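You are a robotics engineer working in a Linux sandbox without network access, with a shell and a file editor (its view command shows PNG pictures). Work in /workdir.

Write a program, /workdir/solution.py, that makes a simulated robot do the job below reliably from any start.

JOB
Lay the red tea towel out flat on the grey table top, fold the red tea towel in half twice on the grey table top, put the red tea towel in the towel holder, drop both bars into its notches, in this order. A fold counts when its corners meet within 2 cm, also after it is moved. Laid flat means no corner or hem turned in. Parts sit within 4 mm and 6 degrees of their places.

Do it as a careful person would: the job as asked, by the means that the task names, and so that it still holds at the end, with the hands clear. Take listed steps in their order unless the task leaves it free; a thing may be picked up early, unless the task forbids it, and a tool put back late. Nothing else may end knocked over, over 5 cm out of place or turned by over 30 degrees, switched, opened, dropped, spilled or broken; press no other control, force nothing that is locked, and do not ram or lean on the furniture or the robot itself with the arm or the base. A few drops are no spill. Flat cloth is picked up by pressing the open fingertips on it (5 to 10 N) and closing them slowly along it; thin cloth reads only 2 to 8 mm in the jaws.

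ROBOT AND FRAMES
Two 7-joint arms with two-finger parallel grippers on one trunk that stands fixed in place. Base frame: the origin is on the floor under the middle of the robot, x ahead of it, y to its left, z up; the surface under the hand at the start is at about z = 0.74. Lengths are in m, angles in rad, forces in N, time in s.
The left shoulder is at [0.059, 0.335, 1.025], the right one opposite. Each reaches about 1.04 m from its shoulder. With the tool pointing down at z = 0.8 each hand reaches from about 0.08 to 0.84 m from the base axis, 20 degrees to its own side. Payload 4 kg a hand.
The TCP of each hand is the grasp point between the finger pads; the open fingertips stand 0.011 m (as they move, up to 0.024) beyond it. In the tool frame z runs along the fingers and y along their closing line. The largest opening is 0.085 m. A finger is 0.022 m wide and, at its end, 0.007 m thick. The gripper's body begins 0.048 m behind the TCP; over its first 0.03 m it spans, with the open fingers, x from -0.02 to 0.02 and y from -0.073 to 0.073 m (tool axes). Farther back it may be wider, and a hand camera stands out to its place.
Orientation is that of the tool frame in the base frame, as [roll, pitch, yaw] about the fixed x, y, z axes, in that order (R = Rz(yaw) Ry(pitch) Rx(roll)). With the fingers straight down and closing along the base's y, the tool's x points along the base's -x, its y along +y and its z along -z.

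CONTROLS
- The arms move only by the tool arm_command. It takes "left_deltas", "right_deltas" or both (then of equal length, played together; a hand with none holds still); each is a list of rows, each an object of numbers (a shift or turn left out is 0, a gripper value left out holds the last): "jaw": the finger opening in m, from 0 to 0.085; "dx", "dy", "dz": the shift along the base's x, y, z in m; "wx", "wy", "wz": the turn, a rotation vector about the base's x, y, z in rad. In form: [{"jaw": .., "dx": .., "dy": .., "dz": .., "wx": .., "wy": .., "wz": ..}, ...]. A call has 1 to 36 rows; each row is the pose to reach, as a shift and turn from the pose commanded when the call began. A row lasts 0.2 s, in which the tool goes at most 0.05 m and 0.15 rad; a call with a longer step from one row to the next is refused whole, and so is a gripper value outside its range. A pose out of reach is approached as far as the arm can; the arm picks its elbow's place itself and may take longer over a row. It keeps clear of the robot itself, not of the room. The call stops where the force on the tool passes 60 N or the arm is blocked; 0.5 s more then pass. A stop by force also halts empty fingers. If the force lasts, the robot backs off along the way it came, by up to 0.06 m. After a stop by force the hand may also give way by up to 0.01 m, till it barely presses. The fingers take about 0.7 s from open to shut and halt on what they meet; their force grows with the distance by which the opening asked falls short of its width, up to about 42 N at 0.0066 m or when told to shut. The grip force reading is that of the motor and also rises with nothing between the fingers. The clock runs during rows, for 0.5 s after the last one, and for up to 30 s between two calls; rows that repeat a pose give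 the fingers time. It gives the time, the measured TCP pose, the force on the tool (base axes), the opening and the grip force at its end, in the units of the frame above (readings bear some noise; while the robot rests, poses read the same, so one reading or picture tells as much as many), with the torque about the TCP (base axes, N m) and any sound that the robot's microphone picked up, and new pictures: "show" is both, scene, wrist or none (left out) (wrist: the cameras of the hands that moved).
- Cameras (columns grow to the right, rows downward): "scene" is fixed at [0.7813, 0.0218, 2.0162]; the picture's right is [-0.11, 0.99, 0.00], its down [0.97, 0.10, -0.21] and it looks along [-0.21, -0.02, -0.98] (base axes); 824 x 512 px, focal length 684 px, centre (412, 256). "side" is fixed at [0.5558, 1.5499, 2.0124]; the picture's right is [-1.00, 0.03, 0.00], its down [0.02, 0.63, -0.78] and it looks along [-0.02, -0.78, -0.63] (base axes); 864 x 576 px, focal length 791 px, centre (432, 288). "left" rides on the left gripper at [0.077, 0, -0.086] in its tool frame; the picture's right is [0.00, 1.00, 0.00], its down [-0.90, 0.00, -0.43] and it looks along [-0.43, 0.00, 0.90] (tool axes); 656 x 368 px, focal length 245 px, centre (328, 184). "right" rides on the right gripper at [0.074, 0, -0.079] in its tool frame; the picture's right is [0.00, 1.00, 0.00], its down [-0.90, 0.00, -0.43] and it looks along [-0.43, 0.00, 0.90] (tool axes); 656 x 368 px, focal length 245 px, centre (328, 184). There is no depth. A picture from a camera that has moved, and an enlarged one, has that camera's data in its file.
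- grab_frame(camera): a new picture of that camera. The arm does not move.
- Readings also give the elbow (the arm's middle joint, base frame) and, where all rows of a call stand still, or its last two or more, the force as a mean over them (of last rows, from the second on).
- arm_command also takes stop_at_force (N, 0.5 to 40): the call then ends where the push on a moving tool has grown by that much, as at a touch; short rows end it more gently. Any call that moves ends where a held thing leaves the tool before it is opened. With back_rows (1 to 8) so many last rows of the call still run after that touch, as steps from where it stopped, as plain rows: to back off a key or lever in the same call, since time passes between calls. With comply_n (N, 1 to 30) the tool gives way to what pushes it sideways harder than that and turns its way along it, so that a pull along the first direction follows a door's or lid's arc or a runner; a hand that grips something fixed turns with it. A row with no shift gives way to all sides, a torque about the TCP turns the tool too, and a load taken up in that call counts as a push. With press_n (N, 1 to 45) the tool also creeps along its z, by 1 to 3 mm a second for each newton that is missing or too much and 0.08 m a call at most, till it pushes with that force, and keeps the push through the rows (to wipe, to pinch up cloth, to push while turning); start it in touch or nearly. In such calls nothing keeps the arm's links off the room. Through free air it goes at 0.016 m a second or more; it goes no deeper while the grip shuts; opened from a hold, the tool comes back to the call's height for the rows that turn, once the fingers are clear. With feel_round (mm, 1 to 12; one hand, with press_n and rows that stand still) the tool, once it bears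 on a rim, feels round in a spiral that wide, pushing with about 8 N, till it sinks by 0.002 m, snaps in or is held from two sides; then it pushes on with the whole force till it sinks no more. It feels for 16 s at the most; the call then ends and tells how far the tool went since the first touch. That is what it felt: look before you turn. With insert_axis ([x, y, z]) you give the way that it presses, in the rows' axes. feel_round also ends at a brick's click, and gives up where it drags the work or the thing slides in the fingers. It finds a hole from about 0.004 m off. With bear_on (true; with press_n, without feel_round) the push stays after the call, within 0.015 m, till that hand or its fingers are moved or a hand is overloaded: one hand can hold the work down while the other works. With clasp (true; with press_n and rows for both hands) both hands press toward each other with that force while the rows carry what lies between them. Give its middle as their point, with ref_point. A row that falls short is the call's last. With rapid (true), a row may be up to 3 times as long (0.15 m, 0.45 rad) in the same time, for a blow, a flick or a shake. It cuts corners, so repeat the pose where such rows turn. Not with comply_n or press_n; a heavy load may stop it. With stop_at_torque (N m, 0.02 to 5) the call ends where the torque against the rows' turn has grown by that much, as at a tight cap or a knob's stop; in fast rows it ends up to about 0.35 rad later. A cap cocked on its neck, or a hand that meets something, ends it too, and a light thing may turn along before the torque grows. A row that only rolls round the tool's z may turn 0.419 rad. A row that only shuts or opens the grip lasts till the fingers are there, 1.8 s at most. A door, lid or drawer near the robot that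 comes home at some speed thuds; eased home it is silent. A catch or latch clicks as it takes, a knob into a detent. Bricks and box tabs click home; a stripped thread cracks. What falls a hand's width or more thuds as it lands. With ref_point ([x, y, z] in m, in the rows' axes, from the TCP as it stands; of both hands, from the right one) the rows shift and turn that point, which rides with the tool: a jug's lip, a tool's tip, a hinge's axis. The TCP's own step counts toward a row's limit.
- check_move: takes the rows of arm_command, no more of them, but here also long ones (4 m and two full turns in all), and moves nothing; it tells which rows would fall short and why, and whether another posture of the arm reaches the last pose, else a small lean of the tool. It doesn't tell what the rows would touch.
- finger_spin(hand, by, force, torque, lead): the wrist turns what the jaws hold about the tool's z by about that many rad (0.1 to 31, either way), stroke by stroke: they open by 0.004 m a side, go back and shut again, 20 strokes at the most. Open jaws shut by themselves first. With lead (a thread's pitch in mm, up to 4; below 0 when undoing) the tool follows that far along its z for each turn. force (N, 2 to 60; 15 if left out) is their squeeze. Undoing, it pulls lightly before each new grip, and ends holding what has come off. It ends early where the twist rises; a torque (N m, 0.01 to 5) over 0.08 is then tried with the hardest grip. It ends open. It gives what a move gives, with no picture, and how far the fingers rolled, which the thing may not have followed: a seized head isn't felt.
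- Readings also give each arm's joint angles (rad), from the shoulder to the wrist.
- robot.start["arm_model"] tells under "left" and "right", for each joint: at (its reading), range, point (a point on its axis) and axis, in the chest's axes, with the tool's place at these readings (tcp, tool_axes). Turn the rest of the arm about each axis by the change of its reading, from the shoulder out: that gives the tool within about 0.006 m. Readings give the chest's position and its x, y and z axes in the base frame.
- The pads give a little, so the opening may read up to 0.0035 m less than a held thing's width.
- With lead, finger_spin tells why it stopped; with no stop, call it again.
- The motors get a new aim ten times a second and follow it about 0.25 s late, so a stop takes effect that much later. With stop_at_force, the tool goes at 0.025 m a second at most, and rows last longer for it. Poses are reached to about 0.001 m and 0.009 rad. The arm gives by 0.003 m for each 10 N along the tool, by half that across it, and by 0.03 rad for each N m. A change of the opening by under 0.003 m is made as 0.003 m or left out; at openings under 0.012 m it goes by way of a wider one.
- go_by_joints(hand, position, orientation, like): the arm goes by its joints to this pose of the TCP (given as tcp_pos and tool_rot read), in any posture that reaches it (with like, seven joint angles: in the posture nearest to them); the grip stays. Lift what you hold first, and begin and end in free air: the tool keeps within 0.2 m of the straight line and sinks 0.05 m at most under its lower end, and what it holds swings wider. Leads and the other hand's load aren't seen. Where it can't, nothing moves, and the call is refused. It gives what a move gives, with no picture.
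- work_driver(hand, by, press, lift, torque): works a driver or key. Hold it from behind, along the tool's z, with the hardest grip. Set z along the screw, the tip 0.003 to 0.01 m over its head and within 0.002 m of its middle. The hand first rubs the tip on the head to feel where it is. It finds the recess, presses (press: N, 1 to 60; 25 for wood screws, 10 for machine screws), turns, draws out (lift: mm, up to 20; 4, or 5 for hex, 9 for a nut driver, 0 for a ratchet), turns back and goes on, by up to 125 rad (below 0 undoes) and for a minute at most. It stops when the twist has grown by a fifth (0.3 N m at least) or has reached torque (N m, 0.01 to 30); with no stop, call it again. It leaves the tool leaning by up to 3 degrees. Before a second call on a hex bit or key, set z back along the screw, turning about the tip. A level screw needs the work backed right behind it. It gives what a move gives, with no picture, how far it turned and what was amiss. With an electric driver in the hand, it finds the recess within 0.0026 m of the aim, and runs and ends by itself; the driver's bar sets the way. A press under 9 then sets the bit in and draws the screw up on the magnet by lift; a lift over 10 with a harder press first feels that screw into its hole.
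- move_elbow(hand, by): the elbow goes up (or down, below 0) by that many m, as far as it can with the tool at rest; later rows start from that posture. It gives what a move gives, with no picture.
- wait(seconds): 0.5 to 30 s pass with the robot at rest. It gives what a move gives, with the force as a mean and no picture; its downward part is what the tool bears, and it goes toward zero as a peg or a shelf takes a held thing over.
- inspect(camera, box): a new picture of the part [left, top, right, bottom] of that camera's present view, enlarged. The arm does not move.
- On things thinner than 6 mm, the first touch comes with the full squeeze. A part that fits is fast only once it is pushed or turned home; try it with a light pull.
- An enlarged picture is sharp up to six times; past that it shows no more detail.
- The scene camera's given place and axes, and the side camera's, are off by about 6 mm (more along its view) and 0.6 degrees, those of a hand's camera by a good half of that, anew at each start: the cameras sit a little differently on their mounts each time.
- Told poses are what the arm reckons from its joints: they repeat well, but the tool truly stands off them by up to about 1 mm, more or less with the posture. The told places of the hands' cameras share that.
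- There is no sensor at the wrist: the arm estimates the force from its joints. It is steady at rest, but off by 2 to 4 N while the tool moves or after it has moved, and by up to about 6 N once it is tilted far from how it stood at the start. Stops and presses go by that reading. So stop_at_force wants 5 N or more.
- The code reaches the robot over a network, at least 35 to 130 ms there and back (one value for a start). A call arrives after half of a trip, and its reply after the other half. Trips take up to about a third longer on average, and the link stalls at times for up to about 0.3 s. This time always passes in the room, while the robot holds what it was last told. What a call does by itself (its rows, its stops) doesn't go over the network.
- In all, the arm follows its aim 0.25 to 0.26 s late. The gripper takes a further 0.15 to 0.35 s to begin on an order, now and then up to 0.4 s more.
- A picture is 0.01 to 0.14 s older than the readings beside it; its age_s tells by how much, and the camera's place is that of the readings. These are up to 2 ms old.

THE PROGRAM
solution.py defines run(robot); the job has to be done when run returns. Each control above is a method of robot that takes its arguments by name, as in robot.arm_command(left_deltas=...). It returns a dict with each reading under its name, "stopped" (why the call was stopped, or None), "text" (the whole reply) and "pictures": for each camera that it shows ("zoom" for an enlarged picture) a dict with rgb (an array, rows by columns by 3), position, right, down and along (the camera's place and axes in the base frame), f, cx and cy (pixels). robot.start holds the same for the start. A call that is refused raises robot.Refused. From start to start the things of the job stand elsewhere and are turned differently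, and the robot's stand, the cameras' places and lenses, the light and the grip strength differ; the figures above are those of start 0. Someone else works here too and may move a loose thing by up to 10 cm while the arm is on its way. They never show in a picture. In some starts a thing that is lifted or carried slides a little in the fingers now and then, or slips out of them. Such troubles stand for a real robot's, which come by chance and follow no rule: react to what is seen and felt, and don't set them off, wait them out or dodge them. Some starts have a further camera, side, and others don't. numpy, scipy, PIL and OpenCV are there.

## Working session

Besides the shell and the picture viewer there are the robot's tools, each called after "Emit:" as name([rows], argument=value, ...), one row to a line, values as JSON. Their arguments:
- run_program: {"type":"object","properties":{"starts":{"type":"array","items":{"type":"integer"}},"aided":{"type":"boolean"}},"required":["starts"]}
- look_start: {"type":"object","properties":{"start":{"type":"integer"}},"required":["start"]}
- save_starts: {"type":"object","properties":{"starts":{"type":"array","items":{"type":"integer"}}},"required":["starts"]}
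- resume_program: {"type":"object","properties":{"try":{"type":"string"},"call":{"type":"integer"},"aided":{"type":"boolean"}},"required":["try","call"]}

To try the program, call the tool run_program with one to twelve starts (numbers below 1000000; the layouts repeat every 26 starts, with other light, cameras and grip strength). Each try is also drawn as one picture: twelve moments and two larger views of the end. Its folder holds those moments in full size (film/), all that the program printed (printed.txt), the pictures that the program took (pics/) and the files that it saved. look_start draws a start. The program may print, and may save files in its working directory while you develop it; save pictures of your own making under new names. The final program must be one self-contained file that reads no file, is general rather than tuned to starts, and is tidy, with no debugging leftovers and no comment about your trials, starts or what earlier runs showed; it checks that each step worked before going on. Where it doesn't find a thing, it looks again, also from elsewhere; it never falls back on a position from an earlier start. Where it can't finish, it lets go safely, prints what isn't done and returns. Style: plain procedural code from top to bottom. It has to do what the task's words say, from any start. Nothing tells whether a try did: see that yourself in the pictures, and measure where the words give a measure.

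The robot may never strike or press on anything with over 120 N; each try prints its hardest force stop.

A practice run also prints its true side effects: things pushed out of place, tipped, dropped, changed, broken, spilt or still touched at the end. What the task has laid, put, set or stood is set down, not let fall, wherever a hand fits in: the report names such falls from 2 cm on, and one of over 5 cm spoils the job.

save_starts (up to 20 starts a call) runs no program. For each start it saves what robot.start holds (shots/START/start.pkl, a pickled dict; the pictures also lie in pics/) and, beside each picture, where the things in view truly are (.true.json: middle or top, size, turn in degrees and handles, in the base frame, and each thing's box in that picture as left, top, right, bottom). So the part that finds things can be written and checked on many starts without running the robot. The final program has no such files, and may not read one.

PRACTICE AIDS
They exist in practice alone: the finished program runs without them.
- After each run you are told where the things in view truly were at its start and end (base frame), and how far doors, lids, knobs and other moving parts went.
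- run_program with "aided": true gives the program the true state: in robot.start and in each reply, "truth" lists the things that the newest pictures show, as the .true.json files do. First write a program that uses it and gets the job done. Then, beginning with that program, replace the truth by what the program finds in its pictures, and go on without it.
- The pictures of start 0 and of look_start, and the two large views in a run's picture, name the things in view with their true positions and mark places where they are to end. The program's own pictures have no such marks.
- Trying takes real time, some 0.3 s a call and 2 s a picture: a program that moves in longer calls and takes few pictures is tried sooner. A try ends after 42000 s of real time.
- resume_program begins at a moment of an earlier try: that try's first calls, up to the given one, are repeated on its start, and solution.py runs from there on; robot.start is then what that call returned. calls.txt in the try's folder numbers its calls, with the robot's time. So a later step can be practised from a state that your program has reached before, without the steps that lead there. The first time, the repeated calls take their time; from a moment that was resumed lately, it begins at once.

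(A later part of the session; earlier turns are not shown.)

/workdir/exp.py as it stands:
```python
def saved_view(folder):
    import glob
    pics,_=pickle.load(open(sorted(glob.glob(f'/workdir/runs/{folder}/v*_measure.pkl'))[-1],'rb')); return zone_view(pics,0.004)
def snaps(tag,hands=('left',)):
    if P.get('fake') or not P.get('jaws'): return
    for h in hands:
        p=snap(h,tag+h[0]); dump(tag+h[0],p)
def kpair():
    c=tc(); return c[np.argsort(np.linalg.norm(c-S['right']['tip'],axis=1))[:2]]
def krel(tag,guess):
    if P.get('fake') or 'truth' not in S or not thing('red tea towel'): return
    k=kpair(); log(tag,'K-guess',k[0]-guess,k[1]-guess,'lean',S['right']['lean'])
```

View /tmp/m.jpg

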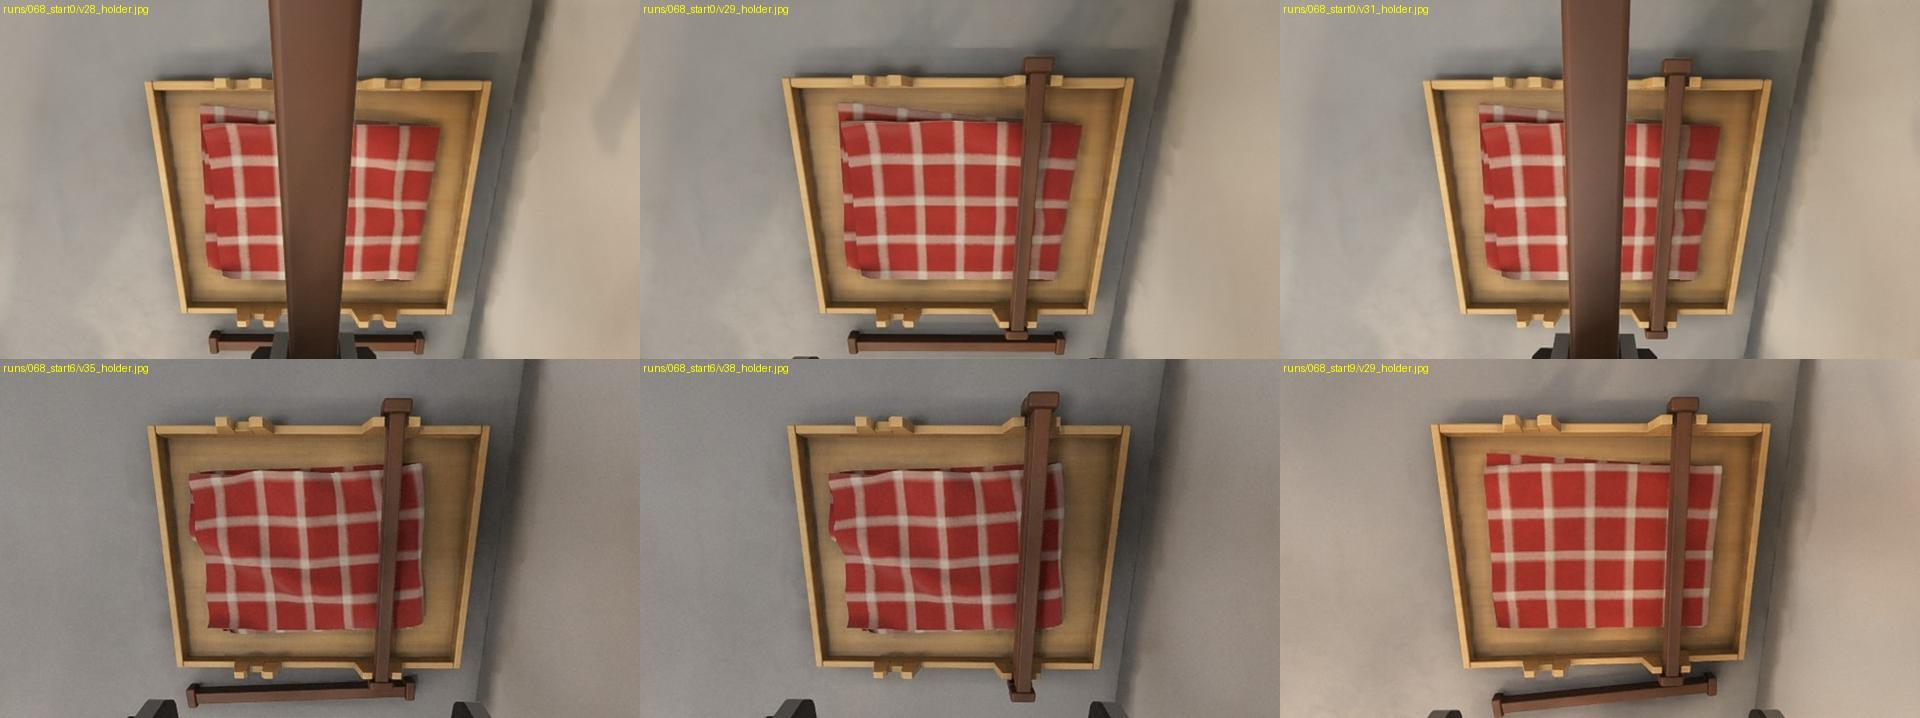

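```bash
cd /workdir; ls; wc -l core.py find.py cloth.py fold.py bars.py main.py dev.py exp.py
```

```text
bars.py
cloth.py
core.py
dev.py
exp.py
find.py
fold.py
main.py
pics
queue.txt
runs
shots
solution.py
start0
tools
  538 core.py
  113 find.py
  421 cloth.py
  217 fold.py
  173 bars.py
   75 main.py
   94 dev.py
   12 exp.py
 1643 total
```

```bash
cd /workdir; cat core.py
```

```text
import math

import cv2
import numpy as np
from scipy import ndimage, optimize
from scipy.spatial.transform import Rotation

HANDS = ("left", "right")
OTHER = {"left": "right", "right": "left"}
SIDE = {"left": 1.0, "right": -1.0}
SHOULDER = {"left": np.array([0.06, 0.333, 1.025]), "right": np.array([0.06, -0.333, 1.025])}
UPPER_ARM, FOREARM, ARM_RADIUS, WRIST_TO_TIP, TCP_TO_TIP = 0.4208, 0.3143, 0.048, 0.3335, 0.024
HAND_BALLS = np.array([[0, -0.02, -0.02, 0.02], [0, 0.02, -0.02, 0.02], [0, -0.045, -0.075, 0.027], [0, 0.045, -0.075, 0.027],
                       [0, 0, -0.12, 0.04], [0, 0, -0.17, 0.042], [0, 0, -0.22, 0.045], [0, 0, -0.275, 0.046], [0.076, 0, -0.12, 0.023],
                       [0.047, -0.025, -0.18, 0.026], [0.047, 0.025, -0.18, 0.026], [-0.046, 0, -0.128, 0.027]])
CAMERA = np.array([0.076, 0.0, -0.107])
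DOWN = np.diag([-1.0, 1.0, -1.0])
UP = np.array([0.0, 0.0, 1.0])
TOP, TABLE = 0.74, (0.69, 0.998)
LONG, SHORT, FIRM = 0.50, 0.345, 0.0016
HOLDER, RIM, NOTCH_AT, NOTCH_FLOOR = np.array([0.252, 0.332]), 0.029, 0.07, 0.046
BAR, SHAFT, CAP, CARRY = 0.28, 0.014, 0.022, 0.09
END_INSET = 0.018
SWING = ((0.07, 0.06, 0.14, 0.4, 0.0), (0.15, 0.11, 0.2, 0.9, 0.0), (0.23, 0.13, 0.22, 1.57, 0.0), (0.3, 0.13, 0.22, 2.5, 0.15), (0.35, 0.13, 0.215, 3.1, 0.4))
LANDING = ((0.06, (0.11, 0.11), 0.6), (0.02, (0.05, 0.055), 0.7), (0.0, (0.011, 0.018), 0.7))
EVERYWHERE = (np.array([0.15, -1.1]), np.array([1.15, 0.7]))
S = {"mount": {hand: np.zeros(6) for hand in HANDS}, "calibrated": False, "wall": -2.0}


class Trouble(Exception):
    """The job cannot go on."""


class Retry(Exception):
    """A step went wrong and has to begin again with a new look."""


# ---------------------------------------------------------------- geometry

def norm(v):
    return float(np.linalg.norm(v))


def unit(v):
    v = np.asarray(v, float)
    return v / (norm(v) + 1e-12)


def along(angle):
    return np.array([np.cos(angle), np.sin(angle)])


def heading(v):
    return math.atan2(v[1], v[0])


def across(v):
    return np.array([-v[1], v[0]])


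def wrap(angle, period=2 * math.pi):
    return (angle + period / 2) % period - period / 2


def at(xy, height):
    """The point that lies so high over the table top."""
    return np.array([xy[0], xy[1], TOP + height])


def turn(vector):
    return cv2.Rodrigues(np.asarray(vector, float))[0]


def turn_vector(matrix):
    return Rotation.from_matrix(matrix).as_rotvec()


def tool_axes(yaw, lean):
    """Fingers down, turned by yaw (0: camera toward the robot), then leant so that they point along lean."""
    return turn([lean[1], -lean[0], 0.0]) @ turn([0.0, 0.0, yaw]) @ DOWN


def yaw_and_lean(axes, about):
    """The yaw, wound as near to about as can be, and the lean of a tool with these axes."""
    lean = unit(axes[:2, 2]) * math.acos(np.clip(-axes[2, 2], -1, 1))
    yaw = heading(tool_axes(0.0, lean).T @ axes[:, 1] * [-1, 1, 1]) - math.pi / 2
    return {"yaw": about + wrap(yaw - about), "lean": lean}


# ---------------------------------------------------------------- reach

def posture(hand, tip, axes):
    """Shoulder-to-wrist distance and wrist bend, with the elbow up."""
    z = axes[:, 2]
    wrist = tip - WRIST_TO_TIP * z - SHOULDER[hand]
    span = norm(wrist)
    rise = math.acos(np.clip((UPPER_ARM ** 2 + span ** 2 - FOREARM ** 2) / (2 * UPPER_ARM * span), -1, 1))
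    out = wrist / span
    elbow = UPPER_ARM * (math.cos(rise) * out + math.sin(rise) * unit(UP - out[2] * out))
    return span, math.acos(np.clip(unit(wrist - elbow) @ z, -1, 1))


def reach_lean(hand, tip, lean=(0.0, 0.0), way=None, most=1.6):
    """The lean nearest to the wished one, changed along way, with which the arm reaches tip; None if none does."""
    outward = unit((tip - SHOULDER[hand])[:2])
    way = outward if way is None else way * np.sign(way @ outward + 1e-9)
    lean = np.asarray(lean, float)
    sign = -1.0 if posture(hand, tip, tool_axes(0.0, lean))[0] < 0.275 else 1.0
    for extra in np.arange(0.0, most, 0.02):
        span, bend = posture(hand, tip, tool_axes(0.0, lean + sign * extra * way))
        if 0.275 <= span <= 0.712 and bend <= 1.9:
            return lean + sign * extra * way
    return None


def yaw_room(hand, tip, yaw):
    """How far the last joint stays from its ends."""
    return math.pi - abs(yaw - heading(tip - SHOULDER[hand]) - math.pi)


def pick_yaw(hand, tip, closing, near=None, then=()):
    """A yaw that shuts the fingers along closing and leaves room for the later (tip, turn) pairs."""
    near = S[hand]["yaw"] if near is None else near
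    first = wrap(heading(closing) - math.pi / 2, math.pi)

    def cost(yaw):
        room = min([yaw_room(hand, tip, yaw)] + [yaw_room(hand, p, yaw + by) for p, by in then])
        return abs(yaw - near) + 40 * max(0.0, 0.3 - room)

    return min((first + k * math.pi for k in range(-1, 4)), key=cost)


# ---------------------------------------------------------------- the arms' postures

def joints_of(hand):
    return np.array(S["now"][hand + "_joint angles"], float)


def arm_at(hand, joints):
    """The places of the arm's joints and of its TCP, the tool's axes, and how the tool follows each joint."""
    model, rotation, shift = S["arms"][hand], np.eye(3), np.array(S["now"]["chest position"], float)
    points, axes = [], []
    for point, axis, angle in zip(model["point"], model["axis"], joints - model["at"]):
        points.append(rotation @ point + shift)
        axes.append(rotation @ axis)
        rotation = turn(axes[-1] * angle) @ rotation
        shift = points[-1] - rotation @ point
    points, axes = np.array(points + [rotation @ model["tcp"] + shift]), np.array(axes)
    return points, rotation @ np.transpose(model["tool_axes"]), np.hstack([np.cross(axes, points[-1] - points[:-1]), axes]).T


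def follow(hand, joints, state):
    """The joint angles that the arm takes for a hand state: it turns its joints as little as it can."""
    aim = tool_axes(state["yaw"], state["lean"])
    for _ in range(2):
        points, axes, slopes = arm_at(hand, joints)
        error = np.r_[state["tip"] - TCP_TO_TIP * aim[:, 2] - points[-1], turn_vector(aim @ axes.T)]
        joints = joints + slopes.T @ np.linalg.solve(slopes @ slopes.T + 1e-4 * np.eye(6), error)
    return joints


def forecast(hand, joints, path):
    return np.array([joints := follow(hand, joints, state) for state in path])


def wall_gap(hand, course):
    """How near the elbow comes to the wall along the table's right edge."""
    return min(arm_at(hand, joints)[0][3, 1] for joints in course) - ARM_RADIUS - S["wall"]


def strain(hand, course):
    """How far the arm comes too near the wall or its joints' ends, or is left with its elbow aside; 0 if all is easy."""
    low, high = np.transpose(S["arms"][hand]["range"])
    ends = max(0.0, 0.07 - np.min([course - low, high - course]))
    return 40 * max(0.0, 0.045 - wall_gap(hand, course)) + 10 * ends + max(0.0, abs(course[-1, 2]) - 0.6)


def set_elbow(hand, path):
    """Swings the elbow, with the hand where it is, to the place from which the path is easiest; in small steps if it holds something."""
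    choices = {0: joints_of(hand)}
    for sense in (1, -1):
        joints, swing = choices[0], sense * np.eye(7)[2]
        for step in range(1, 22):
            idle = np.linalg.svd(arm_at(hand, joints)[2])[2][-1]
            swing = idle * np.sign(idle @ swing)
            choices[sense * step] = joints = follow(hand, joints + 0.1 * swing, S[hand])

    def cost(step):
        course = forecast(hand, choices[step], [S[hand]] + path[::-2][::-1])
        aside = np.abs(course[:, 2])
        return strain(hand, course) + 0.2 * (aside.mean() + aside[-1]) + 0.005 * abs(step)

    best, now = min(range(-21, 22, 3), key=cost), S["now"]
    for step in range(best, 0, -np.sign(best) * (3 if holds(hand) else 12) or 1)[::-1]:
        try:
            note(S["robot"].go_by_joints(hand=hand, position=now[hand + "_tcp_pos"], orientation=now[hand + "_tool_rot"], like=choices[step].tolist()))
        except S["robot"].Refused as why:
            log("   elbow refused", str(why)[:150])
            return
        log("   elbow", hand, choices[0][2], choices[step][2], joints_of(hand)[2], round(S["now"]["time_s"] - now["time_s"], 1), S["now"]["stopped"])


def clearance(joints):
    """The least gap between the two hands and arms."""
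    balls = []
    for hand in HANDS:
        points, axes, _ = arm_at(hand, joints[hand])
        arm = np.vstack([np.linspace(points[5], points[3], 7), np.linspace(points[3], points[1], 8)])
        balls.append((np.vstack([points[-1] + (HAND_BALLS[:, :3] + TCP_TO_TIP * UP) @ axes.T, arm]), np.r_[HAND_BALLS[:, 3], [ARM_RADIUS] * len(arm)]))
    (p, r), (q, s) = balls
    return float(np.min(np.linalg.norm(p[:, None] - q, axis=2) - r[:, None] - s))


def prepare(paths):
    """Sets the elbows of hands in free air for their paths, and makes sure that the arms meet neither the wall nor each other."""
    count = len(next(iter(paths.values())))
    courses = {hand: np.tile(joints_of(hand), (count + 1, 1)) for hand in HANDS}
    for hand, path in paths.items():
        courses[hand] = forecast(hand, joints_of(hand), [S[hand]] + path)
        if S[hand]["tip"][2] > TOP + 0.075 and strain(hand, courses[hand][1:]) > (0.4 if holds(hand) else 0.0):
            if P.get("v"): log("   strain", hand, courses[hand][1:].min(0), courses[hand][1:].max(0), wall_gap(hand, courses[hand]))
            set_elbow(hand, path)
            courses[hand] = forecast(hand, joints_of(hand), [S[hand]] + path)
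        watch(hand, courses[hand])
        if wall_gap(hand, courses[hand]) < min(0.008, wall_gap(hand, courses[hand][:1]) - 0.003):
            raise Retry("an elbow would meet the wall")
    gaps = [clearance({hand: courses[hand][i] for hand in HANDS}) for i in range(count + 1)]
    if min(gaps) < 0.03: log("   tight", min(gaps), int(np.argmin(gaps)), count)
    if min(gaps) < min(0.005, gaps[0] - 0.003):
        raise Retry("the arms would meet")


# ---------------------------------------------------------------- moving

def note(reply, zoomed=None):
    """Keeps the newest readings, and corrects the hand cameras' pictures by what is known of their mounts."""
    if "left_tcp_pos" in reply:
        S["now"] = reply
    pics = reply.get("pictures") or {}
    for name, hand in (("left", "left"), ("right", "right"), ("zoom", zoomed)):
        if name in pics and hand in HANDS:
            pics[name] = {**remounted(pics[name], S["mount"][hand]), "jaw": width(hand)}
    if "truth" in reply:
        S["truth"] = reply["truth"]
    return reply


def tool_pose(hand):
    now = S["now"]
    return np.array(now[hand + "_tcp_pos"], float), Rotation.from_euler("xyz", now[hand + "_tool_rot"]).as_matrix()


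def tip_of(hand):
    tcp, axes = tool_pose(hand)
    return tcp + TCP_TO_TIP * axes[:, 2]


def width(hand):
    return S["now"][hand + "_width"]


def holds(hand):
    return S[hand]["jaw"] == 0.0 and width(hand) > 0.0007


def read_hand(hand):
    """Takes the hand's place, yaw and lean from the readings; the yaw's winding comes from the last joint."""
    about = heading(tip_of(hand) - SHOULDER[hand]) + math.pi - SIDE[hand] * joints_of(hand)[6]
    if hand in S and abs(about - S[hand]["yaw"]) > 2.8: log("   winding", hand, about, S[hand]["yaw"])
    S[hand] = {"tip": tip_of(hand), **yaw_and_lean(tool_pose(hand)[1], about), "jaw": S.get(hand, {}).get("jaw")}


def play(paths, **options):
    """Plays lists of hand states, one for each row, in as many calls as it takes."""
    count = len(next(iter(paths.values())))
    prepare(paths)
    size = math.ceil(count / math.ceil(count / 36))
    for first in range(0, count, size):
        rows = {}
        for hand, path in paths.items():
            tcp, axes = tool_pose(hand)
            rows[hand + "_deltas"] = []
            for state in path[first:first + size]:
                aim = tool_axes(state["yaw"], state["lean"])
                step = np.r_[state["tip"] - TCP_TO_TIP * aim[:, 2] - tcp, turn_vector(aim @ axes.T)]
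                row = dict(zip(("dx", "dy", "dz", "wx", "wy", "wz"), map(float, step)))
                if state["jaw"] is not None:
                    row["jaw"] = float(state["jaw"])
                rows[hand + "_deltas"].append(row)
        last = first + size >= count
        try:
            reply = note(S["robot"].arm_command(**rows, **{k: v for k, v in options.items() if last or k != "show"}))
        except S["robot"].Refused as why:
            raise Retry(str(why)) from why
        missed = 0.0
        trace(rows, options)
        for hand, path in paths.items():
            S[hand] = dict(path[min(first + size, count) - 1])
            miss = norm(tip_of(hand) - S[hand]["tip"])
            if miss > 0.008 or reply["stopped"]:
                log("   off", hand, round(miss, 4), (reply["stopped"] or "")[:60], [x[:400] for x in reply["text"].split("\n") if "short" in x])
            missed = max(missed, miss)
            read_hand(hand)
        if reply["stopped"] and "stop_at_force" in options and "left the tool" not in reply["stopped"]:
            break
        if reply["stopped"] or missed > 0.05:
            raise Retry(reply["stopped"] or "a hand fell short of its goal")
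    return reply


def go_home():
    """Takes each arm, by its joints, to the posture in which it began."""
    start, done = S["robot"].start, []
    for hand in HANDS * 2:
        try:
            if hand not in done:
                note(S["robot"].go_by_joints(hand=hand, position=start[hand + "_tcp_pos"], orientation=start[hand + "_tool_rot"], like=start[hand + "_joint angles"]))
                done.append(hand)
        except S["robot"].Refused as why:
            log("   home refused", str(why)[:150])
            continue
        read_hand(hand)


def between(hand, a, b, part):
    state = {k: a[k] + (b[k] - a[k]) * part for k in ("tip", "yaw", "lean")}
    lean = reach_lean(hand, state["tip"], state["lean"])
    state["lean"] = state["lean"] if lean is None else lean
    state["jaw"] = b["jaw"]
    return state


def row_load(a, b, speed):
    """The step from one hand state to the next, as a part of what one row may hold."""
    ra, rb = tool_axes(a["yaw"], a["lean"]), tool_axes(b["yaw"], b["lean"])
    shift = norm(b["tip"] - a["tip"] - TCP_TO_TIP * (rb[:, 2] - ra[:, 2]))
    return max(shift / (0.2 * speed), norm(turn_vector(rb @ ra.T)) / 0.14)


def move(goals, speed=0.23, hold=0, **options):
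    """Moves the hands together through their lists of goals (tip, yaw, lean, jaw; what is left out stays)."""
    goals = {h: g if isinstance(g, list) else [g] for h, g in goals.items()}
    ends = {h: dict(S[h]) for h in goals}
    paths = {h: [dict(S[h])] for h in goals}
    for leg in range(max(len(g) for g in goals.values())):
        starts = ends
        ends = {h: {**starts[h], **(g[leg] if leg < len(g) else {})} for h, g in goals.items()}
        for end in ends.values():
            end["tip"], end["lean"] = np.asarray(end["tip"], float), np.asarray(end["lean"], float)
        parts = np.linspace(0.0, 1.0, 13)
        fine = {h: [paths[h][-1]] + [between(h, starts[h], ends[h], p) for p in parts[1:]] for h in goals}
        loads = np.max([[row_load(a, b, speed) for a, b in zip(f, f[1:])] for f in fine.values()], axis=0)
        total = np.r_[0.0, np.cumsum(loads + 1e-6)]
        for place in np.interp(np.linspace(0.0, total[-1], math.ceil(total[-1]) + 1)[1:], total, range(13)):
            i = min(int(place), 11)
            for h, f in fine.items():
                state = {k: f[i][k] + (f[i + 1][k] - f[i][k]) * (place - i) for k in ("tip", "yaw", "lean")}
                paths[h].append({**state, "jaw": ends[h]["jaw"]})
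    return play({h: p[1:] + [p[-1]] * hold for h, p in paths.items()}, **options)


# ---------------------------------------------------------------- seeing

def project(pic, points):
    d = np.asarray(points, float) - pic["position"]
    depth = np.maximum(d @ pic["along"], 1e-6)
    return np.stack([pic["cx"] + pic["f"] * (d @ pic["right"]) / depth, pic["cy"] + pic["f"] * (d @ pic["down"]) / depth], -1)


def remounted(pic, fix):
    """The picture with its camera shifted and turned a little, both in the camera's own axes."""
    axes = np.array([pic["right"], pic["down"], pic["along"]], float)
    return {**pic, "position": pic["position"] + fix[:3] @ axes, **dict(zip(("right", "down", "along"), turn(fix[3:]) @ axes))}


def grab(camera):
    return note(S["robot"].grab_frame(camera=camera))["pictures"][camera]


def enlarged(hand, pic, points):
    """A new, enlarged picture of the part of pic that holds the points."""
    px, size = project(pic, points), pic["rgb"].shape[1::-1]
    box = np.r_[np.clip(px.min(0), 0, np.subtract(size, 60)), np.clip(px.max(0), 60, size)]
    return note(S["robot"].inspect(camera=hand, box=[int(v) for v in box]), hand)["pictures"]["zoom"]


def over(hand, xy, yaw, height, ahead=0.17):
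    """The goal at which the hand's camera is so high over the table and sees xy a little ahead, leaning round it for reach."""
    outward = unit(xy - SHOULDER[hand][:2])
    for angle in sorted(np.arange(-0.5, 0.9, 0.02), key=abs):
        axes = tool_axes(yaw, angle * outward)
        ray = axes @ [-ahead, 0.0, 1.0]
        tip = at(xy, 0.0) + ray * height / ray[2] - axes @ CAMERA
        span, bend = posture(hand, tip, axes)
        if 0.28 <= span <= 0.708 and bend <= 1.88:
            return {"tip": tip, "yaw": yaw, "lean": angle * outward}
    raise Retry("a place to be looked at is out of reach")


def look(goals):
    """Moves the hands to their goals and gives their cameras' pictures."""
    reply = move(goals, hold=1, show="wrist")
    return {h: reply["pictures"][h] if h in reply["pictures"] else grab(h) for h in goals}


def disc(radius):
    return cv2.getStructuringElement(cv2.MORPH_ELLIPSE, (2 * radius + 1, 2 * radius + 1))


def sample(pic, points):
    """The picture's colours at a grid of points, and which of them it shows clear of the hand's own fingers."""
    px = (project(pic, points) - 0.5).astype(np.float32)
    rows, cols = pic["rgb"].shape[:2]
    shown = (px[..., 0] > 0) & (px[..., 0] < cols - 1) & (px[..., 1] > 0) & (px[..., 1] < rows - 1)
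    if "jaw" in pic:
        u, v = np.abs(px[..., 0] - pic["cx"]) / pic["f"], (px[..., 1] - pic["cy"]) / pic["f"]
        gap = 4.0 * pic["jaw"]
        shown &= (v < 0.11) | (u > 0.12 + gap + 1.25 * (v - 0.11)) | ((u < gap - 0.05) & (v < 0.55))
    return cv2.remap(np.asarray(pic["rgb"], np.float32), px[..., 0], px[..., 1], cv2.INTER_LINEAR), shown


def from_above(pic, low, high, height, cell):
    """The picture redrawn on a level plane (rows along x, columns along y), and where it has something to show."""
    x, y = np.meshgrid(np.arange(low[0], high[0], cell), np.arange(low[1], high[1], cell), indexing="ij")
    return sample(pic, np.stack([x, y, np.full_like(x, TOP + height)], -1))


def tints(rgb, shown):
    """Redness, yellowness and brightness as logarithms, each against the grey of the table."""
    r, g, b = np.moveaxis(np.log(rgb + 6.0), -1, 0)
    red, yellow, light = r - g, g - b, g
    grey = shown & (red < 0.24) & (yellow < 0.3) & (light > np.percentile(light[shown], 90) - 0.7)
    if grey.sum() < 50:
        grey = shown
    return [c - np.median(c[grey]) for c in (red, yellow, light)]


def cloth_view(pics, low, high, height=0.002, cell=0.001):
    """The towel seen from above in one or more pictures: its mask, its outline, and where nothing is known."""
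    best = None
    for pic in pics:
        rgb, shown = from_above(pic, low, high, height, cell)
        if shown.sum() < 500:
            continue
        red, yellow, light = tints(cv2.GaussianBlur(rgb, (0, 0), 0.8), shown)
        dark = ((light < -0.8) & (red < 0.25)).astype(np.uint8)
        dark = cv2.dilate(cv2.morphologyEx(dark, cv2.MORPH_OPEN, disc(9)), disc(5))
        x, y = np.ogrid[low[0]:high[0]:cell, low[1]:high[1]:cell]
        range_ = np.sqrt((x - pic["position"][0]) ** 2 + (y - pic["position"][1]) ** 2 + (pic["position"][2] - TOP) ** 2)
        layer = np.dstack([np.where(shown & (dark == 0), 1.0 / range_, 0.0), red, yellow, light, rgb])
        best = layer if best is None else np.where(layer[..., :1] > best[..., :1], layer, best)
    if best is None:
        return None
    known, red, yellow, light = best[..., 0] > 0, best[..., 1], best[..., 2], best[..., 3]
    strong = (known & (red > 0.5) & (yellow < 0.3 * red)).astype(np.uint8)
    strong = cv2.morphologyEx(strong, cv2.MORPH_OPEN, disc(2))
    pale = known & (red > 0.085) & (yellow < 0.6 * red + 0.06) & (cv2.dilate(strong, disc(13)) > 0)
    mask = cv2.morphologyEx(((strong > 0) | pale).astype(np.uint8), cv2.MORPH_OPEN, disc(1))
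    mask = cv2.morphologyEx(np.pad(mask, 14), cv2.MORPH_CLOSE, disc(13))[14:-14, 14:-14].copy()
    contours = cv2.findContours(mask, cv2.RETR_EXTERNAL, cv2.CHAIN_APPROX_NONE)[0]
    contour = max(contours, key=cv2.contourArea, default=None)
    if contour is None or cv2.contourArea(contour) * cell ** 2 < 0.0006:
        return None
    mask = cv2.drawContours(np.zeros_like(mask), [contour], -1, 1, -1)
    cells = contour[:, 0, ::-1]
    edge = cv2.erode(np.pad(known, 1).astype(np.uint8), disc(5))[1:-1, 1:-1][cells[:, 0], cells[:, 1]] > 0
    ring = ndimage.gaussian_filter1d(cells * cell + low, 1.5, axis=0, mode="wrap")
    run = np.r_[0.0, np.cumsum(np.linalg.norm(np.diff(ring, axis=0), axis=1))]
    even = np.arange(0.0, run[-1], 0.001)
    outline = np.stack([np.interp(even, run, ring[:, k]) for k in (0, 1)], -1)
    free = np.interp(even, run, edge.astype(float)) > 0.99
    if np.sum(outline[:, 0] * np.roll(outline[:, 1], -1) - outline[:, 1] * np.roll(outline[:, 0], -1)) < 0:
        outline, free = outline[::-1], free[::-1]
    return {"mask": mask, "known": known, "outline": outline, "free": free, "low": np.array(low), "cell": cell, "rgb": best[..., 4:],
            "red": red, "area": mask.sum() * cell ** 2, "middle": np.array(ndimage.center_of_mass(mask)) * cell + low}


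def fit_line(points):
    """A point, the direction from the first point to the last, and the scatter about the line."""
    middle = points.mean(0)
    way = np.linalg.svd(points - middle, full_matrices=False)[2][0]
    way = way * np.sign(way @ (points[-1] - points[0]) + 1e-12)
    return middle, way, float(np.std((points - middle) @ across(way)))


def crossing(p, u, q, v):
    return p + u * ((q - p) @ across(v)) / (u @ across(v) + 1e-12)


def straight_run(view, index, step):
    """How many outline points on from index, in the sense of step, stay on one straight line."""
    line = view["outline"]
    points = line[(index + step * np.arange(8, min(640, len(line) // 2))) % len(line)]
    run = 0
    for n in range(12, len(points), 4):
        chord = unit(points[n] - points[0])
        if np.abs((points[:n] - points[0]) @ across(chord)).max() > 0.003 + 0.000018 * n:
            break
        run = n
    return run + 8


def weave_match(view, xy, way, radius=0.033):
    """How the checks round xy run: the size of the number tells how plainly, its real part how well along and across way."""
    i, j = np.round((xy - view["low"]) / view["cell"]).astype(int)
    r = int(radius / view["cell"])
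    box = np.s_[max(i - r, 0):max(i + r, 2), max(j - r, 0):max(j + r, 2)]
    inside = cv2.erode(view["mask"] & view["known"], disc(3))[box]
    if inside.sum() < 200:
        return 0j
    dx, dy = np.gradient(cv2.GaussianBlur(view["red"][box], (0, 0), 1.5))
    weight = (dx ** 2 + dy ** 2) * inside
    return np.sum(weight * np.exp(4j * (np.arctan2(dy, dx) - heading(way)))) / (weight.sum() + 1e-9)


def find_tips(view):
    """The pointed places of the outline, each with its two edges and whether it is a flat corner of the towel."""
    line, count = view["outline"], len(view["outline"])
    ahead, behind = np.roll(line, -22, 0) - line, line - np.roll(line, 22, 0)
    bend = np.arctan2(behind[:, 0] * ahead[:, 1] - behind[:, 1] * ahead[:, 0], np.sum(ahead * behind, 1))
    tips = []
    for i in np.flatnonzero((bend > 0.7) & (bend == ndimage.maximum_filter1d(bend, 41, mode="wrap"))):
        if not view["free"][(i + np.arange(-20, 21)) % count].all():
            continue
        runs = [straight_run(view, i, s) for s in (1, -1)]
        (p, u, su), (q, v, sv) = (fit_line(line[(i + s * np.arange(8, np.clip(n - 10, 50, 80))) % count]) for s, n in zip((1, -1), runs))
        angle = math.acos(np.clip(u @ v, -1, 1))
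        point = crossing(p, u, q, v) if 0.9 < angle < 2.3 else line[i]
        blunt = float(np.min(np.linalg.norm(line - point, axis=1)))
        point = point if blunt < 0.012 else line[i]
        inward = unit(unit(p - line[i]) + unit(q - line[i]))
        weave = weave_match(view, point + 0.05 * inward, along(heading(inward) + math.pi / 4))
        around = point + 0.08 * along(np.linspace(0.0, 2 * math.pi, 72, endpoint=False)).T
        bulk = 4 * np.mean(ndimage.map_coordinates(view["mask"], ((around - view["low"]) / view["cell"]).T, order=0))
        tips.append({"point": point, "inward": inward, "edges": (u, v), "angle": angle, "blunt": blunt, "weave": weave.real, "plain": abs(weave), "bulk": bulk,
                     "runs": [n * 0.001 for n in runs], "ends": [line[(i + s * n) % count] for s, n in zip((1, -1), runs)],
                     "clean": abs(angle - math.pi / 2) < 0.27 and blunt < 0.01 and max(su, sv) < 0.0017 and weave.real > 0.42})
    return tips
```

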